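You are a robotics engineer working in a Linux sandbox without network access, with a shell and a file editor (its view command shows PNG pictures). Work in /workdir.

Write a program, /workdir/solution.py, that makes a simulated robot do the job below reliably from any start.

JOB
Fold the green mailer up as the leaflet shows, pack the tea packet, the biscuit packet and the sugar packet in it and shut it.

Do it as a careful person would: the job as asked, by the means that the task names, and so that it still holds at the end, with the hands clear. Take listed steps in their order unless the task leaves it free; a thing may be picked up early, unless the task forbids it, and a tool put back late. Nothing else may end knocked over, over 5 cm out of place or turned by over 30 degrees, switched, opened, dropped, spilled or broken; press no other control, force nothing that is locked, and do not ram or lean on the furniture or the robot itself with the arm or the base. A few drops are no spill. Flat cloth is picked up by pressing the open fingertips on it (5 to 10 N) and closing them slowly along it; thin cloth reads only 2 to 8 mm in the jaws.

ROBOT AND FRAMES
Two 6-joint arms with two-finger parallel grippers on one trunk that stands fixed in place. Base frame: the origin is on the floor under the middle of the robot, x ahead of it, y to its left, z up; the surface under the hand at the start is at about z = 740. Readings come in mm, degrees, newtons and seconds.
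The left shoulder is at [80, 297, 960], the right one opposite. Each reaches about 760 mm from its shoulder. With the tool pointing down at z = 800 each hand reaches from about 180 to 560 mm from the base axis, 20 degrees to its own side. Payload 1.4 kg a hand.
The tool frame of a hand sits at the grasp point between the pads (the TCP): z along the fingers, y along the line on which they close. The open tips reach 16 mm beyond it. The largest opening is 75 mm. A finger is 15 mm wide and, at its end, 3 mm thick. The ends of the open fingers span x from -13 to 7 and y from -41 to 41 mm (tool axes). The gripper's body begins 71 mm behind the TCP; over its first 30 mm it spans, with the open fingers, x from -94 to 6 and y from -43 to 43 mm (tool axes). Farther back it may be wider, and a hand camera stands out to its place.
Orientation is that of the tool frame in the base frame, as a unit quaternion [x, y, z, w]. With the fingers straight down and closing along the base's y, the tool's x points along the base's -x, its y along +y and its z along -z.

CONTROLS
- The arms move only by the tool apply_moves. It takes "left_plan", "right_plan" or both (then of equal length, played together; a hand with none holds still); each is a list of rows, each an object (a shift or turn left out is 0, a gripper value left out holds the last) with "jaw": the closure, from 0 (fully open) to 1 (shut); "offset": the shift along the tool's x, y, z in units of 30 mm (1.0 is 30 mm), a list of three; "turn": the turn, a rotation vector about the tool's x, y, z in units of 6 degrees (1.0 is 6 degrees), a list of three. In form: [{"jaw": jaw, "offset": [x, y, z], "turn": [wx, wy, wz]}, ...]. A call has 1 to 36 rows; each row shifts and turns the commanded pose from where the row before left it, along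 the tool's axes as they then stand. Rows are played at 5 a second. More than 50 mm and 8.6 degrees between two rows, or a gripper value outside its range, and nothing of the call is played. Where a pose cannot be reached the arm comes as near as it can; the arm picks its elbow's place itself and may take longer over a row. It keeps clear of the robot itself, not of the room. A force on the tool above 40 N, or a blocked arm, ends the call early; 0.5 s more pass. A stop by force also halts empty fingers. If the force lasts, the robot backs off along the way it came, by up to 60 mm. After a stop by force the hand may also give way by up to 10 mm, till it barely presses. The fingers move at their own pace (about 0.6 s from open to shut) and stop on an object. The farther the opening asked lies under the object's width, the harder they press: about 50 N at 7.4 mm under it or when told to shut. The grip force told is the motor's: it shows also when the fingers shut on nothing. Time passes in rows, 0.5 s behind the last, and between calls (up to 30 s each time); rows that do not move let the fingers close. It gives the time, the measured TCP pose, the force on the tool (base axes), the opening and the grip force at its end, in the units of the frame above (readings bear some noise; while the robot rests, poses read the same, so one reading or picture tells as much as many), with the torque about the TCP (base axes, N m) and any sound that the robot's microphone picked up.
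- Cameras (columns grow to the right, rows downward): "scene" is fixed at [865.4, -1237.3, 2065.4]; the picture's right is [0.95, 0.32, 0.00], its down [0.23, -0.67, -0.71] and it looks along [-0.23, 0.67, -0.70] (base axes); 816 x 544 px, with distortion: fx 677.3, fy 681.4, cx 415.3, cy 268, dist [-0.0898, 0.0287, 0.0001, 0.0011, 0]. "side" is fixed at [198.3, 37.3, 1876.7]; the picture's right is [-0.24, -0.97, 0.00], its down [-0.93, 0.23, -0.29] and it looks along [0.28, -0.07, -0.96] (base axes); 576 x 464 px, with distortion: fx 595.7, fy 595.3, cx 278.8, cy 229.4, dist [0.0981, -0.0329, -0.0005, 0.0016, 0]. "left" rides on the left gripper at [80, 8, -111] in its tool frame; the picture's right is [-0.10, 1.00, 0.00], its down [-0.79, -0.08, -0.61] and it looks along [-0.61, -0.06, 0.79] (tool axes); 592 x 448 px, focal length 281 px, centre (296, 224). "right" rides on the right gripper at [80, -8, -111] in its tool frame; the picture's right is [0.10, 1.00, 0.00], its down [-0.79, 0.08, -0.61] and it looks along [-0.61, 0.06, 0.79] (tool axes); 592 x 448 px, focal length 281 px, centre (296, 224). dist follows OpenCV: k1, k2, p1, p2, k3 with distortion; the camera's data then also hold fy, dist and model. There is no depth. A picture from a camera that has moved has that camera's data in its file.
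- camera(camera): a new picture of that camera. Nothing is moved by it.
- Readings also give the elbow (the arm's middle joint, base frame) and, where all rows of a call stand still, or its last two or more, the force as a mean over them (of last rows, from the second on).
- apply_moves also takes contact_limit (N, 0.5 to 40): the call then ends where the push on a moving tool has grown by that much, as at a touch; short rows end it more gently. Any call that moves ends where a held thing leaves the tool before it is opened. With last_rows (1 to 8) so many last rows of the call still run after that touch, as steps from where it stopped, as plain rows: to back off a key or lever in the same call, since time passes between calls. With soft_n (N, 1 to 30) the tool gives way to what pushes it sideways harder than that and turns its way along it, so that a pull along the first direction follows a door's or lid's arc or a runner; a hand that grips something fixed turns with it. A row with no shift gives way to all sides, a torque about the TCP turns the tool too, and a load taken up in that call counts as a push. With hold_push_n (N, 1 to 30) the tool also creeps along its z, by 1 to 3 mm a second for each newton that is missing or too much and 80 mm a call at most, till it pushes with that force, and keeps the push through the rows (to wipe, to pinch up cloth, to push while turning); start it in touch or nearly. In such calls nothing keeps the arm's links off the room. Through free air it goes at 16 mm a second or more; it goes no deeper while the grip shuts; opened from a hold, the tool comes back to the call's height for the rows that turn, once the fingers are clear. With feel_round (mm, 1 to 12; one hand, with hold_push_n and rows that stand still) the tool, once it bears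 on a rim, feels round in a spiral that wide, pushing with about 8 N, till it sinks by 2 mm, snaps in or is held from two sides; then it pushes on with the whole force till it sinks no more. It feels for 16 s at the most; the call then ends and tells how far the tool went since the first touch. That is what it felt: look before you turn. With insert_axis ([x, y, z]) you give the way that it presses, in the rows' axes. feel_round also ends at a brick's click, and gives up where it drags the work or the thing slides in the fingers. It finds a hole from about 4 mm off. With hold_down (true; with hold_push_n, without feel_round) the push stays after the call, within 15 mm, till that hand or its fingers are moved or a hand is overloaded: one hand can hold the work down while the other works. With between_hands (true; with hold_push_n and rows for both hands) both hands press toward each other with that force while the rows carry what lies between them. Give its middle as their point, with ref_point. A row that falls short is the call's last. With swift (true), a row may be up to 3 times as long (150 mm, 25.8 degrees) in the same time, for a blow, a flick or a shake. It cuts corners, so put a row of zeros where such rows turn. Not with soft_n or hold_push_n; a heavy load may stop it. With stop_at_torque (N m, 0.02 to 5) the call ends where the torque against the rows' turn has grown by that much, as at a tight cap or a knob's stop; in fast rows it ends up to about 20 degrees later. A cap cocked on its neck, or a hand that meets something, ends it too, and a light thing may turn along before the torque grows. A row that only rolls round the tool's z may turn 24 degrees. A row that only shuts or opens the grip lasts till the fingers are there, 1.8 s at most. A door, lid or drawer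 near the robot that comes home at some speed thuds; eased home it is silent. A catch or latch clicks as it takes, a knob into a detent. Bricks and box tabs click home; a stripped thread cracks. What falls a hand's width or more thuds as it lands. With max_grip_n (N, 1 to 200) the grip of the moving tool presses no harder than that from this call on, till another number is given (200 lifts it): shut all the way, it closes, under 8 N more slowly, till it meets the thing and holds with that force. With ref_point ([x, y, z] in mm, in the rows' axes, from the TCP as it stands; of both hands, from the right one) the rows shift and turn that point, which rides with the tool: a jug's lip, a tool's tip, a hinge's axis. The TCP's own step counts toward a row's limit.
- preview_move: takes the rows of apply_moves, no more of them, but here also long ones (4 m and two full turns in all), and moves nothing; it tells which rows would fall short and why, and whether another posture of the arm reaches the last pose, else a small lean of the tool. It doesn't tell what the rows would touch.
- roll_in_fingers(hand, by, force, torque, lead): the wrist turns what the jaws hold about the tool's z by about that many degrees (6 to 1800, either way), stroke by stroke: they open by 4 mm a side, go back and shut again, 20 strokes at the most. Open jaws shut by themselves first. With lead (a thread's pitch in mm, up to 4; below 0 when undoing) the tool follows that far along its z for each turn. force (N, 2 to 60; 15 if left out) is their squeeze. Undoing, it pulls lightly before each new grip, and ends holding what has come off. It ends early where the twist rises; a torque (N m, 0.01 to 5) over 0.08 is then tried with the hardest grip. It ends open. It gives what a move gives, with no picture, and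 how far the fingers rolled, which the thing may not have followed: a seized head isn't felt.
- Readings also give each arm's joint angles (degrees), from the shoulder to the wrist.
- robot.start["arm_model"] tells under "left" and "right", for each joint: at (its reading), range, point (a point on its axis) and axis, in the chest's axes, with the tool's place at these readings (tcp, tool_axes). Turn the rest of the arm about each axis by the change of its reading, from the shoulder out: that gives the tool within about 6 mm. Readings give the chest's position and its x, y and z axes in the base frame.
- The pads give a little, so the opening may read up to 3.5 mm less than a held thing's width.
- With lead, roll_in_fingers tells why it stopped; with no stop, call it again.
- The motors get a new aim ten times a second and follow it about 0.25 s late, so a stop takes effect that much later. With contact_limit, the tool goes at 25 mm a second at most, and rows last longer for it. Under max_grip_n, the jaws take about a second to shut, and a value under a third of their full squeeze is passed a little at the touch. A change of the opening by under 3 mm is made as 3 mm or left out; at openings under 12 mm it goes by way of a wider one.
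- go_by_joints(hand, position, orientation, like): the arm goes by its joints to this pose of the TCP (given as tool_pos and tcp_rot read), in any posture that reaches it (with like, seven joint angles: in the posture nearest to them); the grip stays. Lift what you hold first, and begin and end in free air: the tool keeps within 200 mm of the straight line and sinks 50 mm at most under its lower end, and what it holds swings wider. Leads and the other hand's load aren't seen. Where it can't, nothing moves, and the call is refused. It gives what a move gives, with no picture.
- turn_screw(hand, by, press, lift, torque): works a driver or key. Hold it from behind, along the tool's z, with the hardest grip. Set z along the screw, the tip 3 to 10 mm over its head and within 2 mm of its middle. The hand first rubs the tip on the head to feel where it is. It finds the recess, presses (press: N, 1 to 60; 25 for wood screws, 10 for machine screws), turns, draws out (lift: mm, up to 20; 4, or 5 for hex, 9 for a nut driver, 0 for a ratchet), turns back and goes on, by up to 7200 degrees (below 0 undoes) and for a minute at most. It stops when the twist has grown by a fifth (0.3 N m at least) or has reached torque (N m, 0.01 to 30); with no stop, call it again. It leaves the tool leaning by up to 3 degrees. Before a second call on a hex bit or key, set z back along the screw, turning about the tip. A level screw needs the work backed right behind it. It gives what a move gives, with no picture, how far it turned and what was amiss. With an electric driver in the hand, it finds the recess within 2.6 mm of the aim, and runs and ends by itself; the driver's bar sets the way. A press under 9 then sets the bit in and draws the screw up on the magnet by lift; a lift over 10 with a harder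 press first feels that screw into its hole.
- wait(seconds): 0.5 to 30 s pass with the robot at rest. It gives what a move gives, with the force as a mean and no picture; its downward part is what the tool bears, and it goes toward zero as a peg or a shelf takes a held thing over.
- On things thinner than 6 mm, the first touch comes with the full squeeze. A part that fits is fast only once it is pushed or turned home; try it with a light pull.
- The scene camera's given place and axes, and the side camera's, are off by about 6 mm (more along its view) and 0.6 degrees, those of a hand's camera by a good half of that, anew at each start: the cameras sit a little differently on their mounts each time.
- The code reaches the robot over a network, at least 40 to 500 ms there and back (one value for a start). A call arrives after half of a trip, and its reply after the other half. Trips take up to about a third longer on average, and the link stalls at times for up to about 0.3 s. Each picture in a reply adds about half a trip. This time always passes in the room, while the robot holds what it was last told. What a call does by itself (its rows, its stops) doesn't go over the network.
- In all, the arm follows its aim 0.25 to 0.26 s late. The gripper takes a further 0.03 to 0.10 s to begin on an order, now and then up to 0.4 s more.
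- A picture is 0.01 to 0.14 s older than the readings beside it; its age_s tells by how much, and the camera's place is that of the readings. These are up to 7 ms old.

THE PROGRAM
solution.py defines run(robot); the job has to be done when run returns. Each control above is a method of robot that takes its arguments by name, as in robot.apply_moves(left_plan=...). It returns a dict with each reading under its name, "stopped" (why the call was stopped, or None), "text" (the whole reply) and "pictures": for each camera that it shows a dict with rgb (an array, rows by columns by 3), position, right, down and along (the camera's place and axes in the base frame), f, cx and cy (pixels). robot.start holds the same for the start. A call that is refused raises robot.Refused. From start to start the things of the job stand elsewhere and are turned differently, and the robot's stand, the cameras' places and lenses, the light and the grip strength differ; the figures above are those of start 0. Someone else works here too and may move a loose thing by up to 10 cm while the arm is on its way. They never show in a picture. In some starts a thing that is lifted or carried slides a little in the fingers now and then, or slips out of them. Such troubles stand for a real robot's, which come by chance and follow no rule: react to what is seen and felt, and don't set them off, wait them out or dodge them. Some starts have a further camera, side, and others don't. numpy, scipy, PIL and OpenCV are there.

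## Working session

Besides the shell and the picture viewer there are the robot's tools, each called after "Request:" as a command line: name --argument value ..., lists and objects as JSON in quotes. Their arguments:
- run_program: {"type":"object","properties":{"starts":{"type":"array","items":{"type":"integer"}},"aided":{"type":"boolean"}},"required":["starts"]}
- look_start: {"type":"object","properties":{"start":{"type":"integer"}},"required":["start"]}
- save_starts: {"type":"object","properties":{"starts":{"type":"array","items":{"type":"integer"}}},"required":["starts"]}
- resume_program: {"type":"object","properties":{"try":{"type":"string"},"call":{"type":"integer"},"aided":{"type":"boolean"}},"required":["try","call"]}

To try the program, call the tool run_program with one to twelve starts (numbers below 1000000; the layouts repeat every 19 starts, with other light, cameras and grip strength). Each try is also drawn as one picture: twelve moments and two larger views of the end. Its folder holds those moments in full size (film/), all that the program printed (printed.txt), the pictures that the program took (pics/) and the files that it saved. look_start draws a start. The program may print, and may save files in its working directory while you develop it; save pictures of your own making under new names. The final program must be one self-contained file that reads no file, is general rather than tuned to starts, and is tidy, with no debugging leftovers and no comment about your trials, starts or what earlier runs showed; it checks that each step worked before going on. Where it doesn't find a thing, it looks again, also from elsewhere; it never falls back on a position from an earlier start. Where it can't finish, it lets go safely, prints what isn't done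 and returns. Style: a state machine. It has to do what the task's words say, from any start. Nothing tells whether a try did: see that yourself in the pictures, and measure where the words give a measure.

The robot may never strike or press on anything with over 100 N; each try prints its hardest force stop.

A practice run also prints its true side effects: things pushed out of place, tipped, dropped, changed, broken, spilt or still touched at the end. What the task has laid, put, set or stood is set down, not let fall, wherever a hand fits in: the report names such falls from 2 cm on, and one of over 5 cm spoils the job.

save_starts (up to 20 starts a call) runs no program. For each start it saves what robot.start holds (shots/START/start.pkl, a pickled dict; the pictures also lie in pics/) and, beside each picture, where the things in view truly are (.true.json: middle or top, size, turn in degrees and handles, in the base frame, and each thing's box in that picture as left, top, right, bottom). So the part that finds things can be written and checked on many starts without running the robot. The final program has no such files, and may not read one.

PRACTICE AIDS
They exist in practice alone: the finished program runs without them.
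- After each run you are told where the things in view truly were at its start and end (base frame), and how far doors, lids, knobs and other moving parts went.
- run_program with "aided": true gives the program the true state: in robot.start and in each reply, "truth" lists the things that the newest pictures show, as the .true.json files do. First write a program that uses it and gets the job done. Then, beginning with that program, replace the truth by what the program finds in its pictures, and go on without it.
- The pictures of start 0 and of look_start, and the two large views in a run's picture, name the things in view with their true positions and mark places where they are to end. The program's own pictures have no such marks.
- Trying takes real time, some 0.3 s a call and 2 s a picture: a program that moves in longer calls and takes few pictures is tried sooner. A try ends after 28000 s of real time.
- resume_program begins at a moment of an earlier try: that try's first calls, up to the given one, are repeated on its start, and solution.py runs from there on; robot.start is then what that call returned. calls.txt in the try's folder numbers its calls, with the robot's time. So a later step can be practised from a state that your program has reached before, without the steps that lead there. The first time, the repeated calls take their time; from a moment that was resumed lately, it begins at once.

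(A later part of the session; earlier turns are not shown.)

```bash
cd /workdir; for s in 84 76; do echo == $s; awk '/STATE fill_box/{f=1} /STATE wings/{f=0} f' runs/095_start$s/log.txt | cut -c1-190 | head -48; done
```

```text
== 84
STATE fill_box call 423 t 943 clock 23:05:38
   424 pick:1122<pack:1205  l at[448 55 89] e[1 0 -2] F[-2 -2 1] w74.9 g0 r at[331 -145 189] e[-1 -2 -1] F[-1 -2 -1] w0.0 g43 | 
   packets tea[511.1 451.5] err[-9.9 -1.5] 0
   426 pick:1130<pack:1205  l at[448 89 28] e[1 0 -2] F[0 -3 0] w74.9 g0 | tea(561,422,748,176,0)
   428 pick:1132<pack:1205  l at[447 97 17] e[1 7 11] F[2 -2 9] w74.9 g0 | tea(567,422,748,176,0)
   429 grip:872<pick:1135  l at[448 97 16] e[1 7 11] F[1 -1 9] w74.9 g0 | 
   431 rise:883<pick:1136  l at[447 89 52] e[0 -1 2] F[0 1 -2] w74.9 g0 | tea(559,420,748,176,0)
STATE fill_box call 431 t 959 clock 23:05:57
   432 lies_inside:1239<fill_box:1905  r at[-42 -7 124] e[-2 -2 -1] F[5 -3 0] w74.6 g0 l at[327 -140 191] e[-1 -7 1] F[0 1 0] w0.0 g44 | 
   434 views_from:1022<seek_packets:1109  l at[348 -195 282] e[-1 -3 2] F[-2 0 0] w74.9 g0 r at[352 -206 281] e[1 -3 1] F[0 -1 -2] w74.6 g0 | 
   packets tea[547.8 414.3] err[-11.2  -5.7] 1
   437 pick:1122<pack:1205  l at[417 89 89] e[5 2 -2] F[-1 -4 0] w74.9 g0 r at[332 -143 189] e[0 -1 -1] F[0 -2 -2] w0.0 g44 | 
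   packets tea[549.4 414.6] err[-9.6 -5.4] 0
   439 pick:1130<pack:1205  l at[411 125 29] e[2 -2 -2] F[-1 -5 1] w74.9 g0 | 
   443 pick:1132<pack:1205  l at[408 125 3] e[-1 -2 -3] F[0 -1 2] w74.9 g0 | 
   444 grip:872<pick:1133  l at[408 127 5] e[-1 -1 0] F[-1 -2 1] w59.8 g0 | 
   447 pack:1219<fill_box:1914  l at[1 -3 94] e[1 -3 -4] F[1 0 0] w52.8 g16 | tea(435,11,832,-179,1)
   452 pack:1225<fill_box:1914  l at[2 -7 90] e[2 -3 -6] F[-2 3 -1] w52.8 g16 | tea(430,13,825,-179,1)
   453 pack:1227<fill_box:1914  l at[0 -6 61] e[0 -2 -2] F[1 -1 2] w52.8 g16 | tea(432,11,800,-179,1)
   454 pack:1227<fill_box:1914  l at[1 -4 12] e[1 0 5] F[0 -2 7] w52.8 g17 | tea(433,10,752,-179,0)
   455 grip:872<pack:1231  l at[-2 -6 9] e[-2 -2 1] F[-1 0 4] w63.7 g0 | 
   457 rise:883<pack:1232  l at[3 -3 107] e[3 1 2] F[0 0 -2] w63.7 g0 | tea(432,13,751,178,0)
STATE fill_box call 457 t 1005 clock 23:07:15
   458 views_from:1022<fits:1036  l at[187 -110 199] e[-1 -4 -1] F[-1 2 1] w0.0 g44 r at[192 -110 200] e[-1 1 0] F[0 2 1] w0.0 g44 | 
  LOOK 0.3s 460 conf 0.87 box (433.0, 7.0, 741.0, -89.0, 0) err [-5.6 -2.8] -0.1 | fron?=90 back?=91 lid?=-7 Loute=90 Lrim=90 Linne=89 LFear=90 LBear=90 Route=90 Rrim=91 Rinne=88 RFear=90 RB
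   461 lies_inside:1239<fill_box:1905  l at[-40 -7 123] e[0 -2 -2] F[4 -3 0] w74.9 g0 r at[333 -144 190] e[0 -2 0] F[-2 -3 -1] w0.0 g44 | 
   463 pick:1122<pack:1205  l at[449 -102 90] e[1 -3 -1] F[-2 -2 1] w72.0 g0 r at[332 -142 190] e[0 0 0] F[2 2 0] w0.0 g44 | 
   packets biscuit[359.  447.1] err[-9.  -4.9] 0
   465 pick:1130<pack:1205  l at[447 -59 31] e[3 2 0] F[-1 -3 1] w72.0 g0 | 
   467 pick:1132<pack:1205  l at[443 -62 5] e[-1 -1 -1] F[1 0 2] w72.0 g0 | 
   468 grip:872<pick:1133  l at[442 -62 6] e[-1 0 0] F[0 1 -1] w54.1 g0 | 
   469 wait 0.5 w47.7,0.0 | biscuit(368,450,748,-180,0)
   471 pack:1219<fill_box:1914  l at[0 -3 93] e[0 -3 -4] F[0 0 1] w47.7 g17 | biscuit(434,11,834,-180,1)
   475 pack:1225<fill_box:1914  l at[2 0 91] e[2 -1 -4] F[1 -1 1] w47.7 g18 | biscuit(435,10,832,-179,1)
   476 pack:1227<fill_box:1914  l at[0 -3 59] e[0 -4 -5] F[1 0 1] w47.7 g17 | biscuit(434,11,799,-179,1)
   477 pack:1227<fill_box:1914  l at[0 1 26] e[0 0 2] F[1 -1 4] w47.7 g18 | biscuit(437,9,768,-180,0)
   478 grip:872<pack:1231  l at[0 1 25] e[0 0 1] F[-1 -2 4] w57.6 g0 | 
   480 rise:883<pack:1232  l at[2 3 108] e[2 3 3] F[0 0 -1] w57.6 g0 | biscuit(435,13,768,177,0)
STATE fill_box call 480 t 1048 clock 23:08:24
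   481 views_from:1022<fits:1036  l at[189 -109 198] e[1 -4 -2] F[0 2 0] w0.0 g41 r at[194 -108 201] e[1 3 1] F[1 4 1] w0.0 g44 | 
  LOOK 0.3s 483 conf 0.87 box (433.0, 7.0, 741.0, -89.0, 0) err [-5.4 -3.2] -0.2 | fron?=90 back?=91 lid?=-7 Loute=90 Lrim=90 Linne=89 LFear=90 LBear=90 Route=90 Rrim=91 Rinne=88 RFear=90 RB
   484 lies_inside:1239<fill_box:1905  l at[-40 -5 124] e[0 0 -1] F[5 -3 0] w74.9 g0 r at[332 -145 190] e[0 -2 0] F[-2 -2 -1] w0.0 g44 | 
   486 pick:1122<pack:1205  r at[419 37 91] e[1 3 -1] F[-1 -2 0] w60.2 g0 l at[329 -136 189] e[1 -3 -1] F[-2 -3 -1] w0.0 g44 | 
   packets sugar[ 504.2 -416.3] err[-7.8 -7.3] -0
   488 pick:1130<pack:1205  r at[421 71 30] e[0 0 -1] F[-1 -4 0] w60.2 g0 | 
   489 pick:1132<pack:1205  r at[421 70 6] e[0 -1 0] F[-1 -2 4] w60.2 g0 | 
   490 grip:872<pick:1133  r at[422 71 7] e[1 0 1] F[-1 -3 2] w45.4 g0 | 
   491 wait 0.5 w0.0,37.8 | sugar(512,-414,748,178,0)
== 76
STATE fill_box call 385 t 927 clock 23:05:43
   386 pick:1122<pack:1205  l at[451 -115 88] e[2 -2 -4] F[-1 -1 0] w74.7 g0 r at[331 -138 189] e[0 -2 -1] F[-1 -4 -1] w0.0 g37 | 
   packets tea[359.2 450.7] err[-4.8  2.7] -0
   388 pick:1130<pack:1205  l at[451 -76 29] e[1 -1 -2] F[0 -3 1] w74.7 g0 | 
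   390 pick:1132<pack:1205  l at[452 -74 6] e[2 1 0] F[0 -1 8] w74.5 g0 | 
   391 grip:872<pick:1133  l at[452 -73 6] e[2 2 1] F[1 0 2] w54.2 g0 | tea(365,452,749,0,0)
   394 pack:1219<fill_box:1914  l at[1 -2 93] e[1 -2 -5] F[0 0 1] w52.7 g17 | tea(431,3,834,-1,1)
   399 pack:1225<fill_box:1914  l at[1 2 93] e[1 -1 -2] F[2 -4 -1] w52.7 g17 | tea(433,1,834,-1,1)
   400 pack:1227<fill_box:1914  l at[1 1 60] e[1 -3 -4] F[-1 0 1] w52.7 g17 | tea(433,1,801,-1,1)
   401 pack:1227<fill_box:1914  l at[-3 3 10] e[-3 0 3] F[-1 -1 6] w52.9 g17 | tea(436,-1,752,-1,0)
   402 grip:872<pack:1231  l at[-3 3 8] e[-3 0 1] F[-1 0 7] w63.7 g0 | back=89
   404 rise:883<pack:1232  l at[2 3 104] e[2 -1 -1] F[0 -1 -1] w63.9 g0 | tea(435,1,751,-3,0)
STATE fill_box call 404 t 965 clock 23:06:45
   405 views_from:1022<fits:1036  l at[187 -112 198] e[-2 0 -2] F[0 2 1] w0.0 g39 r at[192 -105 198] e[1 2 -2] F[0 3 1] w0.0 g37 | 
  LOOK 0.3s 407 conf 0.86 box (432.0, 1.0, 741.0, -91.0, 0) err [-3.2 -0.8] 0.4 | fron?=89 back?=89 lid?=-10 Loute=90 Lrim=90 Linne=89 LFear=90 LBear?=90 Route=90 Rrim=90 Rinne=89 RFear=90 R
   408 lies_inside:1239<fill_box:1905  l at[-41 -7 123] e[-1 -2 -2] F[4 -2 0] w74.9 g0 r at[332 -137 189] e[0 -2 -1] F[-1 -3 -2] w0.0 g37 | 
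   410 pick:1122<pack:1205  l at[449 66 88] e[2 -2 -3] F[-1 -4 0] w68.8 g0 r at[331 -135 190] e[0 1 0] F[1 0 -3] w0.0 g37 | 
   packets biscuit[537.8 447.3] err[-6.2  0.3] -0
   412 pick:1130<pack:1205  l at[448 105 29] e[0 0 -2] F[-1 -4 1] w68.8 g0 | 
   414 pick:1132<pack:1205  l at[451 104 5] e[3 -1 -1] F[0 0 1] w68.8 g0 | 
   415 grip:872<pick:1133  l at[447 104 4] e[-1 -1 -1] F[0 0 2] w47.5 g13 | 
   417 pack:1219<fill_box:1914  l at[-1 -2 92] e[-1 -2 -6] F[0 1 1] w47.5 g19 | biscuit(433,2,833,179,1)
   422 pack:1225<fill_box:1914  l at[3 -4 92] e[3 -3 -4] F[-3 3 -1] w47.5 g20 | biscuit(430,5,832,179,2)
   423 pack:1227<fill_box:1914  l at[1 -4 60] e[1 -3 -4] F[0 0 1] w47.5 g20 | biscuit(432,4,800,179,1)
   424 pack:1227<fill_box:1914  l at[0 -1 26] e[0 0 1] F[0 -1 6] w47.5 g20 | biscuit(434,2,768,179,1)
   425 grip:872<pack:1231  l at[1 -1 22] e[1 0 -3] F[0 -1 3] w57.6 g0 | 
   427 rise:883<pack:1232  l at[-1 0 107] e[-1 1 2] F[1 -1 -1] w57.6 g0 | tea(435,6,751,-4,0) biscuit(434,7,768,178,0)
STATE fill_box call 427 t 1012 clock 23:07:59
   428 views_from:1022<fits:1036  l at[188 -113 200] e[-1 -2 0] F[-1 2 2] w0.0 g35 r at[191 -104 201] e[0 2 1] F[1 2 0] w0.0 g37 | 
  LOOK 0.3s 430 conf 0.86 box (432.0, 1.0, 741.0, -91.0, 0) err [-3.4 -0.5] 0.5 | fron?=89 back?=89 lid?=-10 Loute=90 Lrim=90 Linne=89 LFear=90 LBear?=90 Route=90 Rrim=90 Rinne=89 RFear=90 R
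   431 lies_inside:1239<fill_box:1905  l at[-42 -7 122] e[-2 -2 -3] F[5 -5 -1] w75.1 g0 r at[332 -138 188] e[1 -3 -2] F[-2 -3 0] w0.0 g36 | 
   433 pick:1122<pack:1205  r at[412 53 89] e[1 1 -3] F[-2 -3 0] w59.9 g0 l at[328 -142 193] e[0 -1 3] F[-1 -1 -1] w0.0 g38 | 
   packets sugar[ 512.2 -412.9] err[-6.8 -3.9] -1
   435 pick:1130<pack:1205  r at[411 86 27] e[-1 -2 -3] F[-1 -3 1] w59.9 g0 | 
   437 pick:1132<pack:1205  r at[414 88 5] e[1 1 -1] F[0 0 6] w59.8 g0 | 
   438 grip:872<pick:1133  r at[412 90 6] e[0 3 1] F[1 4 -2] w40.0 g0 | sugar(519,-413,748,-1,0)
    ! 441 stopped in row 8 (right hand): the held thing left the tool; the commanded pose is now the measured one
   444 pack:1219<fill_box:1914  l at[328 -142 189] e[-1 0 -1] F[1 3 0] w0.0 g38 | sugar(452,-336,748,1,0)
   445 pack:1219<fill_box:1914  r at[0 -2 96] e[0 -2 -1] F[0 0 1] w0.0 g18 | 
   445 pack:1219<fill_box:1914  r at[0 -2 96] e[0 -2 -1] F[0 0 1] w0.0 g18 | 
STATE fill_box call 445 t 1049 clock 23:08:46
   446 views_from:1022<fits:1036  l at[188 -110 201] e[0 1 1] F[1 3 0] w0.0 g39 r at[190 -110 200] e[-1 -3 0] F[-1 2 1] w0.0 g18 | 
  LOOK 0.3s 448 conf 0.86 box (432.0, 1.0, 741.0, -91.0, 0) err [-3.  -2.2] 0.3 | fron?=89 back?=89 lid?=-10 Loute=90 Lrim=90 Linne=89 LFear=90 LBear?=90 Route=90 Rrim=90 Rinne=89 RFear=90 R
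   449 lies_inside:1239<fill_box:1905  r at[-42 -7 123] e[-2 -2 -2] F[6 -3 -1] w74.9 g0 l at[330 -147 190] e[0 -4 0] F[-2 -3 -1] w0.0 g38 | 
   451 views_from:1022<seek_packets:1109  l at[348 -205 279] e[-1 -2 -1] F[-1 1 -3] w75.1 g0 r at[350 -197 279] e[-1 -3 -1] F[-2 0 -2] w74.9 g0 | 
   packets sugar[ 448.6 -338.2] err[-3.4 -2.2] 1
   454 pick:1122<pack:1205  r at[336 -13 88] e[-2 2 -3] F[1 -3 0] w59.6 g0 l at[330 -144 190] e[0 -1 0] F[0 -3 -2] w0.0 g38 | 
   packets sugar[ 446.7 -336.6] err[-5.3 -0.6] 0
```

```bash
cd /workdir; for d in runs/095_*; do echo $d; awk '/STATE place_blank/{f=1} /STATE calibrate/{f=0} f' $d/log.txt | grep -E "LOOK|1299" | sed -E 's/.*conf [0-9.]+ box (\([^)]*\)).*/\1/; s/.*place_blank:[0-9]+ +l at\[[^]]*\] (e\[[^]]*\]) (F\[[^]]*\]).* r at\[[^]]*\] (e\[[^]]*\]) (F\[[^]]*\]).*/   L \1 \2 R \3 \4/' | paste -sd' ' | fold -w 230; done
```

```text
runs/095_start21
(407.0, 51.0, 741.0, -68.0, 0)    L e[-6 15 5] F[-1 4 7] R e[1 -1 3] F[2 -8 10] (420.0, 56.0, 742.0, -52.0, 0)    L e[-10 12 6] F[-2 5 6] R e[-2 -4 3] F[-2 -7 11] (421.0, 56.0, 742.0, -51.0, 0)
runs/095_start47
(453.0, 105.0, 741.0, -88.0, 0)    L e[-3 15 4] F[3 5 6] R e[5 11 3] F[2 -3 6] (429.0, 55.0, 741.0, -52.0, 0)    L e[-12 14 5] F[-3 6 6] R e[-1 5 5] F[0 1 7] (425.0, 53.0, 742.0, -49.0, 0)
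runs/095_start68
(401.0, -124.0, 741.0, -90.0, 0)    L e[-4 8 5] F[-3 3 5] R e[2 1 2] F[6 -4 10]    L e[-4 8 5] F[-3 3 5] R e[2 1 2] F[6 -4 10] (413.0, -4.0, 742.0, -88.0, 0)    L e[-3 8 4] F[-3 3 5] R e[-4 3 2] F[5 -3 7] (417.0, 67.0, 742.0, -87.
0, 0)    L e[-4 16 6] F[1 5 5] R e[0 -1 1] F[2 -6 8] (421.0, 59.0, 742.0, -58.0, 0)    L e[-10 13 5] F[-2 6 6] R e[0 0 1] F[-1 -6 7] (424.0, 56.0, 741.0, -51.0, 0)
runs/095_start70
(421.0, 25.0, 741.0, -101.0, 0)    L e[8 18 5] F[1 3 7] R e[1 4 4] F[5 -3 9] (426.0, 49.0, 741.0, -51.0, 0)
runs/095_start72
(378.0, 95.0, 741.0, -77.0, 0)    L e[-7 7 4] F[1 3 5] R e[-4 -5 3] F[-1 -8 9] (419.0, 60.0, 741.0, -53.0, 0)    L e[-7 9 5] F[0 7 7] R e[-5 -1 3] F[-3 -5 8] (422.0, 52.0, 742.0, -48.0, 0)
runs/095_start76
(449.0, 50.0, 741.0, -57.0, 0)    L e[-10 12 4] F[-2 4 6] R e[1 9 6] F[5 2 8] (432.0, 54.0, 742.0, -49.0, 0)
runs/095_start77
(506.0, 18.0, 741.0, 113.0, 0)    L e[-1 -4 2] F[-2 4 5] R e[-2 -14 6] F[-4 -3 6] (492.0, 31.0, 742.0, 65.0, 0)    L e[0 0 2] F[-1 5 7] R e[8 -11 5] F[0 -4 8] (464.0, 15.0, 742.0, 18.0, 0)    L e[6 1 1] F[5 5 8] R e[18 -3 7] F[4 -
4 5] (446.0, 12.0, 742.0, -26.0, 0)    L e[2 3 2] F[4 -3 8] R e[9 10 6] F[5 2 6] (435.0, 44.0, 742.0, -40.0, 0)    L e[2 -2 2] F[3 -4 9] R e[11 14 5] F[6 3 6] (432.0, 46.0, 742.0, -41.0, 0)
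runs/095_start78
(407.0, 51.0, 741.0, -68.0, 0)    L e[-6 15 6] F[-1 4 6] R e[2 0 3] F[1 -7 10] (419.0, 54.0, 742.0, -50.0, 0)
runs/095_start81
(464.0, -28.0, 741.0, 149.0, 0)    L e[6 -4 3] F[2 2 5] R e[-4 -3 4] F[-1 6 9] (476.0, 74.0, 742.0, 149.0, 0)    L e[15 -10 5] F[3 -5 6] R e[5 1 2] F[3 5 9] (462.0, 108.0, 742.0, -174.0, 0)    L e[13 8 4] F[4 -1 4] R e[6 -7 2] F[5
 0 7] (444.0, 105.0, 742.0, -144.0, 0)    L e[5 6 2] F[5 -1 7] R e[-4 6 3] F[4 -1 6] (418.0, 59.0, 742.0, -93.0, 0)    L e[-3 15 4] F[2 5 5] R e[-2 -3 2] F[5 -4 7] (424.0, 55.0, 741.0, -55.0, 0)    L e[-10 11 5] F[-2 5 5] R e[1 -2
 3] F[-3 -7 9] (426.0, 52.0, 742.0, -49.0, 0)
runs/095_start82
(455.0, -142.0, 741.0, 53.0, 0)    L e[-5 -8 5] F[2 -2 6] R e[-2 -2 0] F[-7 -2 8] (475.0, -1.0, 742.0, 52.0, 0)    L e[5 3 2] F[3 5 8] R e[12 -2 5] F[3 -4 4] (478.0, 4.0, 741.0, 15.0, 0)    L e[7 -4 3] F[4 4 7] R e[15 0 6] F[4 -4 
6] (468.0, 7.0, 742.0, -13.0, 0)    L e[5 -2 2] F[6 -3 8] R e[7 10 5] F[4 -1 6] (460.0, 29.0, 742.0, -28.0, 0)    L e[0 2 3] F[2 -3 8] R e[8 13 5] F[4 1 5] (447.0, 43.0, 742.0, -36.0, 0)    L e[0 -2 3] F[2 -3 8] R e[7 14 5] F[5 3 
6] (442.0, 46.0, 742.0, -38.0, 0)    L e[0 0 3] F[5 -2 8] R e[6 14 5] F[4 3 5] (442.0, 45.0, 742.0, -38.0, 0)    L e[-1 0 3] F[3 -2 9] R e[7 14 5] F[5 4 6] (441.0, 45.0, 742.0, -39.0, 0)    L e[-1 1 3] F[4 -3 8] R e[6 13 5] F[4 4 
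5] (440.0, 46.0, 742.0, -39.0, 0)    L e[-2 1 4] F[3 -3 9] R e[7 14 5] F[5 4 5] (440.0, 46.0, 742.0, -40.0, 0)    L e[-2 2 3] F[3 -2 9] R e[7 14 4] F[5 4 6] (438.0, 46.0, 742.0, -40.0, 0)
runs/095_start83
(310.0, 3.0, 741.0, -91.0, 0)    L e[0 1 1] F[-1 -3 7] R e[2 6 1] F[3 -3 6] (414.0, 69.0, 742.0, -89.0, 0)    L e[-1 16 4] F[2 5 6] R e[0 -2 -1] F[2 -3 7] (423.0, 53.0, 742.0, -51.0, 0)    L e[-10 9 4] F[0 4 8] R e[-4 -6 0] F[-3 -
6 9] (426.0, 51.0, 742.0, -48.0, 0)
runs/095_start84
(398.0, 77.0, 741.0, -67.0, 0)    L e[-5 7 4] F[1 5 8] R e[-1 -3 2] F[-1 -6 8] (419.0, 62.0, 742.0, -54.0, 0)    L e[-7 10 4] F[0 5 7] R e[-5 -5 2] F[-3 -7 10] (422.0, 58.0, 742.0, -50.0, 0)
```

View /workdir/runs/095_start82/film.png

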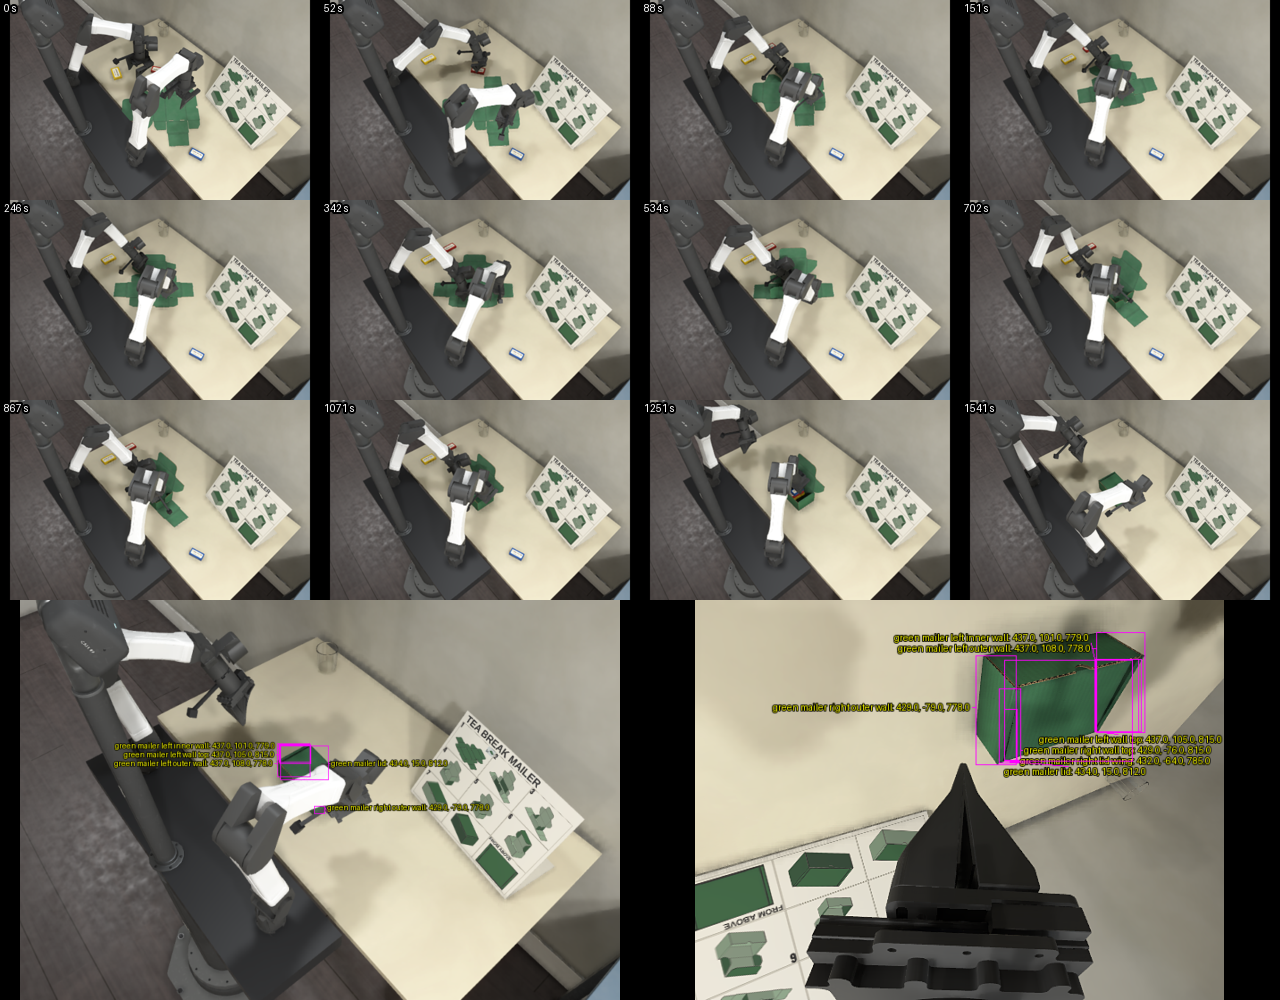

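```bash
cd /workdir; sed -n 104,114p runs/095_start82/calls.txt | cut -c1-300; cat src/a_base.py
```

```text
104 197.1 s camera
105 197.7 s camera
106 201.1 s apply_moves
107 203.6 s apply_moves
108 207.1 s apply_moves
109 208.2 s apply_moves
110 209.2 s apply_moves
111 210.3 s apply_moves
112 214.4 s apply_moves
113 214.8 s camera
114 215.4 s camera
"""Folds the green mailer from its flat blank, packs the three packets in it and shuts it.

Units are mm, degrees and newtons. The mailer's own frame has its origin under the middle of the floor,
X to the right, Y toward the lid and Z up. Motions are written for the right hand and mirrored for the left.
"""
from collections import namedtuple
from contextlib import suppress
from copy import deepcopy

import cv2
import numpy as np
from scipy.linalg import block_diag
from scipy.optimize import least_squares
from scipy.spatial.transform import Rotation

L, R = HANDS = ('left', 'right')
OTHER = {L: R, R: L}
SIDE = {L: 1, R: -1}
TABLE = 740.0
NONE = np.zeros(3)
UP = np.array([0, 0, 1.0])


# ---------------------------------------------------------------- geometry

def cs(degrees):
    return np.cos(np.radians(degrees))


def sn(degrees):
    return np.sin(np.radians(degrees))


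def norm(v):
    return np.linalg.norm(v, axis=-1)


def wrap(degrees, period=360):
    return (degrees + period / 2) % period - period / 2


def turned(vector):
    """The rotation matrix of a rotation vector in degrees."""
    return cv2.Rodrigues(np.radians(np.asarray(vector, float)))[0]


def turn_between(a, b):
    """The rotation vector, in a's axes and in degrees, that turns a into b."""
    return np.degrees(Rotation.from_matrix(a.T @ b).as_rotvec())


def rx(degrees):
    return turned([degrees, 0, 0])


def ry(degrees):
    return turned([0, degrees, 0])


def rz(degrees):
    return turned([0, 0, degrees])


# ---------------------------------------------------------------- kinematics of an arm

UPPER_ARM, FOREARM, FOREARM_BEND, WRIST = 264.0, 252.3, 13.75, 73.9
WRIST_TO_TCP = np.array([44.0, 0, 166.4])
LOWEST = np.array([-148, -88, 2, -88, 2, -118.0])
HIGHEST = np.array([173, 118, 175, 88, 178, 118.0])
TIP = np.array([0.5, 0, 15.0])
GIVE = np.degrees(1 / np.array([80, 80, 80, 20, 17, 10.0]))  # degrees per N m, in the joints' servos
FLEX = np.array([0.04, 0.04, 0.11, 0.42, 0.2, 0.8])          # degrees per N m, behind the encoders
STICK = np.array([0.38, 0.35, 0.3, 0.6, 0.65, 0.6])          # degrees by which friction holds a joint back
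RUB = np.array([0.115, 0.115, 0.115, 0.4, 0.8, 0.8])         # the same per N m of load
DRAG = np.array([0, 0, 0, 0.6, 0.1, 0.3])                    # share of a row by which a moving joint trails
JOINTS, BASE, LENS_SHIFT, LENS_TURN = slice(0, 6), slice(6, 9), slice(9, 12), slice(12, 15)  # an arm's errors
ARM_SPREAD = np.array([0.7, 1, 0.7, 2.2, 1.5, 2.2, 12, 12, 6, 4, 4, 4, 0.5, 0.5, 0.5])

Chain = namedtuple('Chain', 'p R pivots axes')


def shoulder(hand):
    return np.array([60.0, 300.0 * SIDE[hand], 960.0])


def forward(hand, q):
    """The TCP's pose, and a point on each joint's axis with that axis."""
    side = SIDE[hand]
    base = rz(-side * q[0])
    upper, fore, wrist = (base @ ry(a) for a in np.cumsum(q[1:4]))
    first = shoulder(hand) + base @ [20, 0, 0]
    elbow = first + upper @ [0, 0, UPPER_ARM]
    bend = elbow + fore @ [-FOREARM * sn(FOREARM_BEND), 0, FOREARM * cs(FOREARM_BEND)]
    centre = bend + wrist @ [0, 0, WRIST]
    axes = wrist @ rx(-side * (q[4] - 90)) @ rz(-side * q[5])
    return Chain(centre + axes @ WRIST_TO_TCP, axes, np.array([shoulder(hand), first, elbow, bend, centre, centre]),
                 np.array([-side * UP, base[:, 1], base[:, 1], base[:, 1], -side * wrist[:, 0], -side * axes[:, 2]]))


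def inverse(hand, p, axes):
    """The joint angles for a TCP pose, and the degrees left to the nearest limit (below 0: out of reach)."""
    side = SIDE[hand]
    centre = p - axes @ WRIST_TO_TCP - shoulder(hand)
    bearing = np.degrees(np.arctan2(centre[1], centre[0]))
    local = rz(-bearing) @ axes
    pitch = np.degrees(np.arctan2(local[0, 2], local[2, 2])) % 360
    swing = -np.degrees(np.arcsin(np.clip(local[1, 2], -1, 1)))
    rest = (ry(pitch) @ rx(swing)).T @ local
    out, high = np.hypot(*centre[:2]) - 20 - WRIST * sn(pitch), centre[2] - WRIST * cs(pitch)
    stretch = (out ** 2 + high ** 2 - UPPER_ARM ** 2 - FOREARM ** 2) / (2 * UPPER_ARM * FOREARM)
    elbow = np.degrees(np.arccos(np.clip(stretch, -1, 1)))
    lift = np.degrees(np.arctan2(out, high) - np.arctan2(FOREARM * sn(elbow), UPPER_ARM + FOREARM * cs(elbow)))
    q = np.array([-side * bearing, lift, elbow + FOREARM_BEND, pitch - lift - elbow - FOREARM_BEND,
                  90 - side * swing, -side * np.degrees(np.arctan2(rest[1, 0], rest[0, 0]))])
    return q, min((q - LOWEST).min(), (HIGHEST - q).min(), elbow - 15 - 100 * max(0, stretch - 1))


def moments(chain, point, force):
    """The torque (N m) about each joint of a force at a point."""
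    return (np.cross(point - chain.pivots, force) * chain.axes).sum(-1) / 1000


def arm_weight(chain):
    """The torque (N m) of the links' weight about each joint."""
    pivots = chain.pivots
    centres = np.array([pivots[1:3].mean(0), pivots[2:4].mean(0), pivots[3], pivots[4], chain.p + chain.R @ [-30, 0, -110]])
    borne = np.array([1.2, 0.8, 0.5, 0.4, 1.0])[:, None] * (np.arange(6) <= np.array([1, 2, 2, 3, 5])[:, None])
    return (borne * moments(chain, centres[:, None], -9.8 * UP)).sum(0)


def true_chain(hand, q, errors, force=NONE, contact=TIP):
    """The arm as it truly stands at these readings, given its errors and the force that the hand exerts."""
    chain = forward(hand, q)
    load = arm_weight(chain) - moments(chain, chain.p + chain.R @ contact, force)
    chain = forward(hand, q + errors[JOINTS] + FLEX * load)
    return chain._replace(p=chain.p + errors[BASE], pivots=chain.pivots + errors[BASE])


# ---------------------------------------------------------------- aims

# TCP pose, opening, the force that the hand is to exert, and the point in the tool frame at which that acts.
Aim = namedtuple('Aim', 'p R w force contact', defaults=[TIP])


def tool(tilt, azimuth, roll):
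    """Tool axes: fingers down, rolled, leant toward -X by tilt, and that lean swung about Z."""
    return rz(azimuth) @ ry(tilt) @ rz(roll) @ np.diag([1.0, -1, -1])


def axes_of(attitude):
    return tool(*attitude) if np.ndim(attitude) == 1 else attitude


def fingertip(aim):
    return aim.p + aim.R @ TIP


def blend(a, b, share):
    axes = a.R @ turned(turn_between(a.R, b.R) * share)
    tip = fingertip(a) + (fingertip(b) - fingertip(a)) * share
    return Aim(tip - axes @ TIP, axes, *(x + (y - x) * share for x, y in zip(a[2:], b[2:])))


def raised(aim, height):
    return aim._replace(p=aim.p + height * UP, force=NONE)


def clearance(attitude, opening=0, finger=0, toward=-UP):
    """How far the fingers' ends stand out in a direction beyond the point that is aimed."""
    across = (0, 2 * finger) if finger and opening > 5 else (-opening / 2 - 2, opening / 2 + 2)
    return max(axes_of(attitude) @ ([x, y, 16] - TIP) @ toward for x in (-4.5, 6.5) for y in across)


class Frame:
    """A place in the room. Its aims are mirrored in X for the left hand."""

    def __init__(self, origin, axes):
        self.origin, self.axes = np.array(origin, float), axes

    @property
    def yaw(self):
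        return np.degrees(np.arctan2(self.axes[1, 0], self.axes[0, 0]))

    def to_room(self, xyz):
        return self.origin + np.asarray(xyz, float) @ self.axes.T

    def from_room(self, point):
        return (point - self.origin) @ self.axes

    def aim(self, hand, xyz, attitude, opening=0, force=NONE, finger=0):
        """Puts the point between the fingertips, or with finger (1 or -1) the tip of one finger, at xyz."""
        flip = -SIDE[hand]
        mirror = self.axes @ np.diag([flip, 1.0, 1])
        axes = mirror @ axes_of(attitude) @ np.diag([1.0, flip, 1])
        point = TIP + [0, flip * finger * opening / 2, 0]
        return Aim(self.origin + mirror @ xyz - axes @ point, axes, opening, mirror @ force)

    def tip_of(self, hand, aim, finger=0):
        flip = -SIDE[hand]
        return self.from_room(aim.p + aim.R @ (TIP + [0, flip * finger * aim.w / 2, 0])) * [flip, 1, 1]


def on_table(x, y, yaw):
    return Frame([x, y, TABLE], rz(yaw))


ROOM = on_table(0, 0, -90)


# ---------------------------------------------------------------- the mailer and the packets

CARD = 3.0
Panel = namedtuple('Panel', 'parent pivot axis outline')


def cut_blank():
    """The panels as they lie in the flat blank, each with the crease that joins it to its parent."""
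    def whole(half):
        return np.array(half + [(-x, y) for x, y in half[::-1]], float)

    panels = {
        'floor': Panel(None, None, None, whole([(93.3, -59), (93.3, 59)])),
        'front': Panel('floor', (0, -59), (-1, 0), whole([(90, -131), (90, -59)])),
        'back': Panel('floor', (0, 59), (1, 0), whole([(90, 59), (90, 132)])),
        'lid': Panel('back', (0, 132), (1, 0), whole([(82, 132), (82, 246.5)])),
        'tuck': Panel('lid', (0, 246.5), (1, 0),
                      whole([(77, 246.5), (77, 294), (75.5, 301.5), (71, 308), (64.5, 312.5), (57, 314)]))}
    sides = (
        ('outer', 'floor', [(93.3, -60), (166.5, -60), (166.5, 60), (93.3, 60)]),
        ('rim', 'outer', [(166.5, -56), (173, -56), (173, 56), (166.5, 56)]),
        ('inner', 'rim', [(173, -56), (245, -53.5), (245, 53.5), (173, 56)]),
        ('front ear', 'front', [(90, -129), (119.5, -128), (144, -114.5), (144, -68), (139, -63), (90, -62.5)]),
        ('back ear', 'back', [(90, 62.5), (139, 63), (144, 68), (144, 114.5), (119.5, 128), (90, 129)]),
        ('wing', 'lid', [(82, 135), (92, 137), (101, 140.5), (112, 146.5), (122, 154), (131, 163.5), (146, 183),
                         (146, 217.5), (82, 240)]))
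    for hand in HANDS:
        flip = -SIDE[hand]
        for name, parent, outline in sides:
            panels[f'{hand} {name}'] = Panel(parent if parent in panels else f'{hand} {parent}',
                                             (flip * outline[0][0], 0), (0, -flip),
                                             np.array(outline, float)[::flip] * [flip, 1])
    return panels


PANELS = cut_blank()
CREASES = list(PANELS)[1:]
PACKETS = {'tea': (92, 54, 17), 'biscuit': (88, 48, 16), 'sugar': (72, 38, 16)}


def fold(angles, box=Frame(NONE, np.eye(3))):
    """For each panel, the frame that takes its points from the flat blank to where these crease angles put them."""
    frames = {'floor': box}
    for name in CREASES:
        panel, angle = PANELS[name], angles.get(name, 0)
        frames[name] = parent = frames[panel.parent]
        if angle:
            turn, pivot = turned(angle * np.array([*panel.axis, 0])), np.array([*panel.pivot, CARD / 2])
            frames[name] = Frame(parent.to_room(pivot - turn @ pivot), parent.axes @ turn)
    return frames
```

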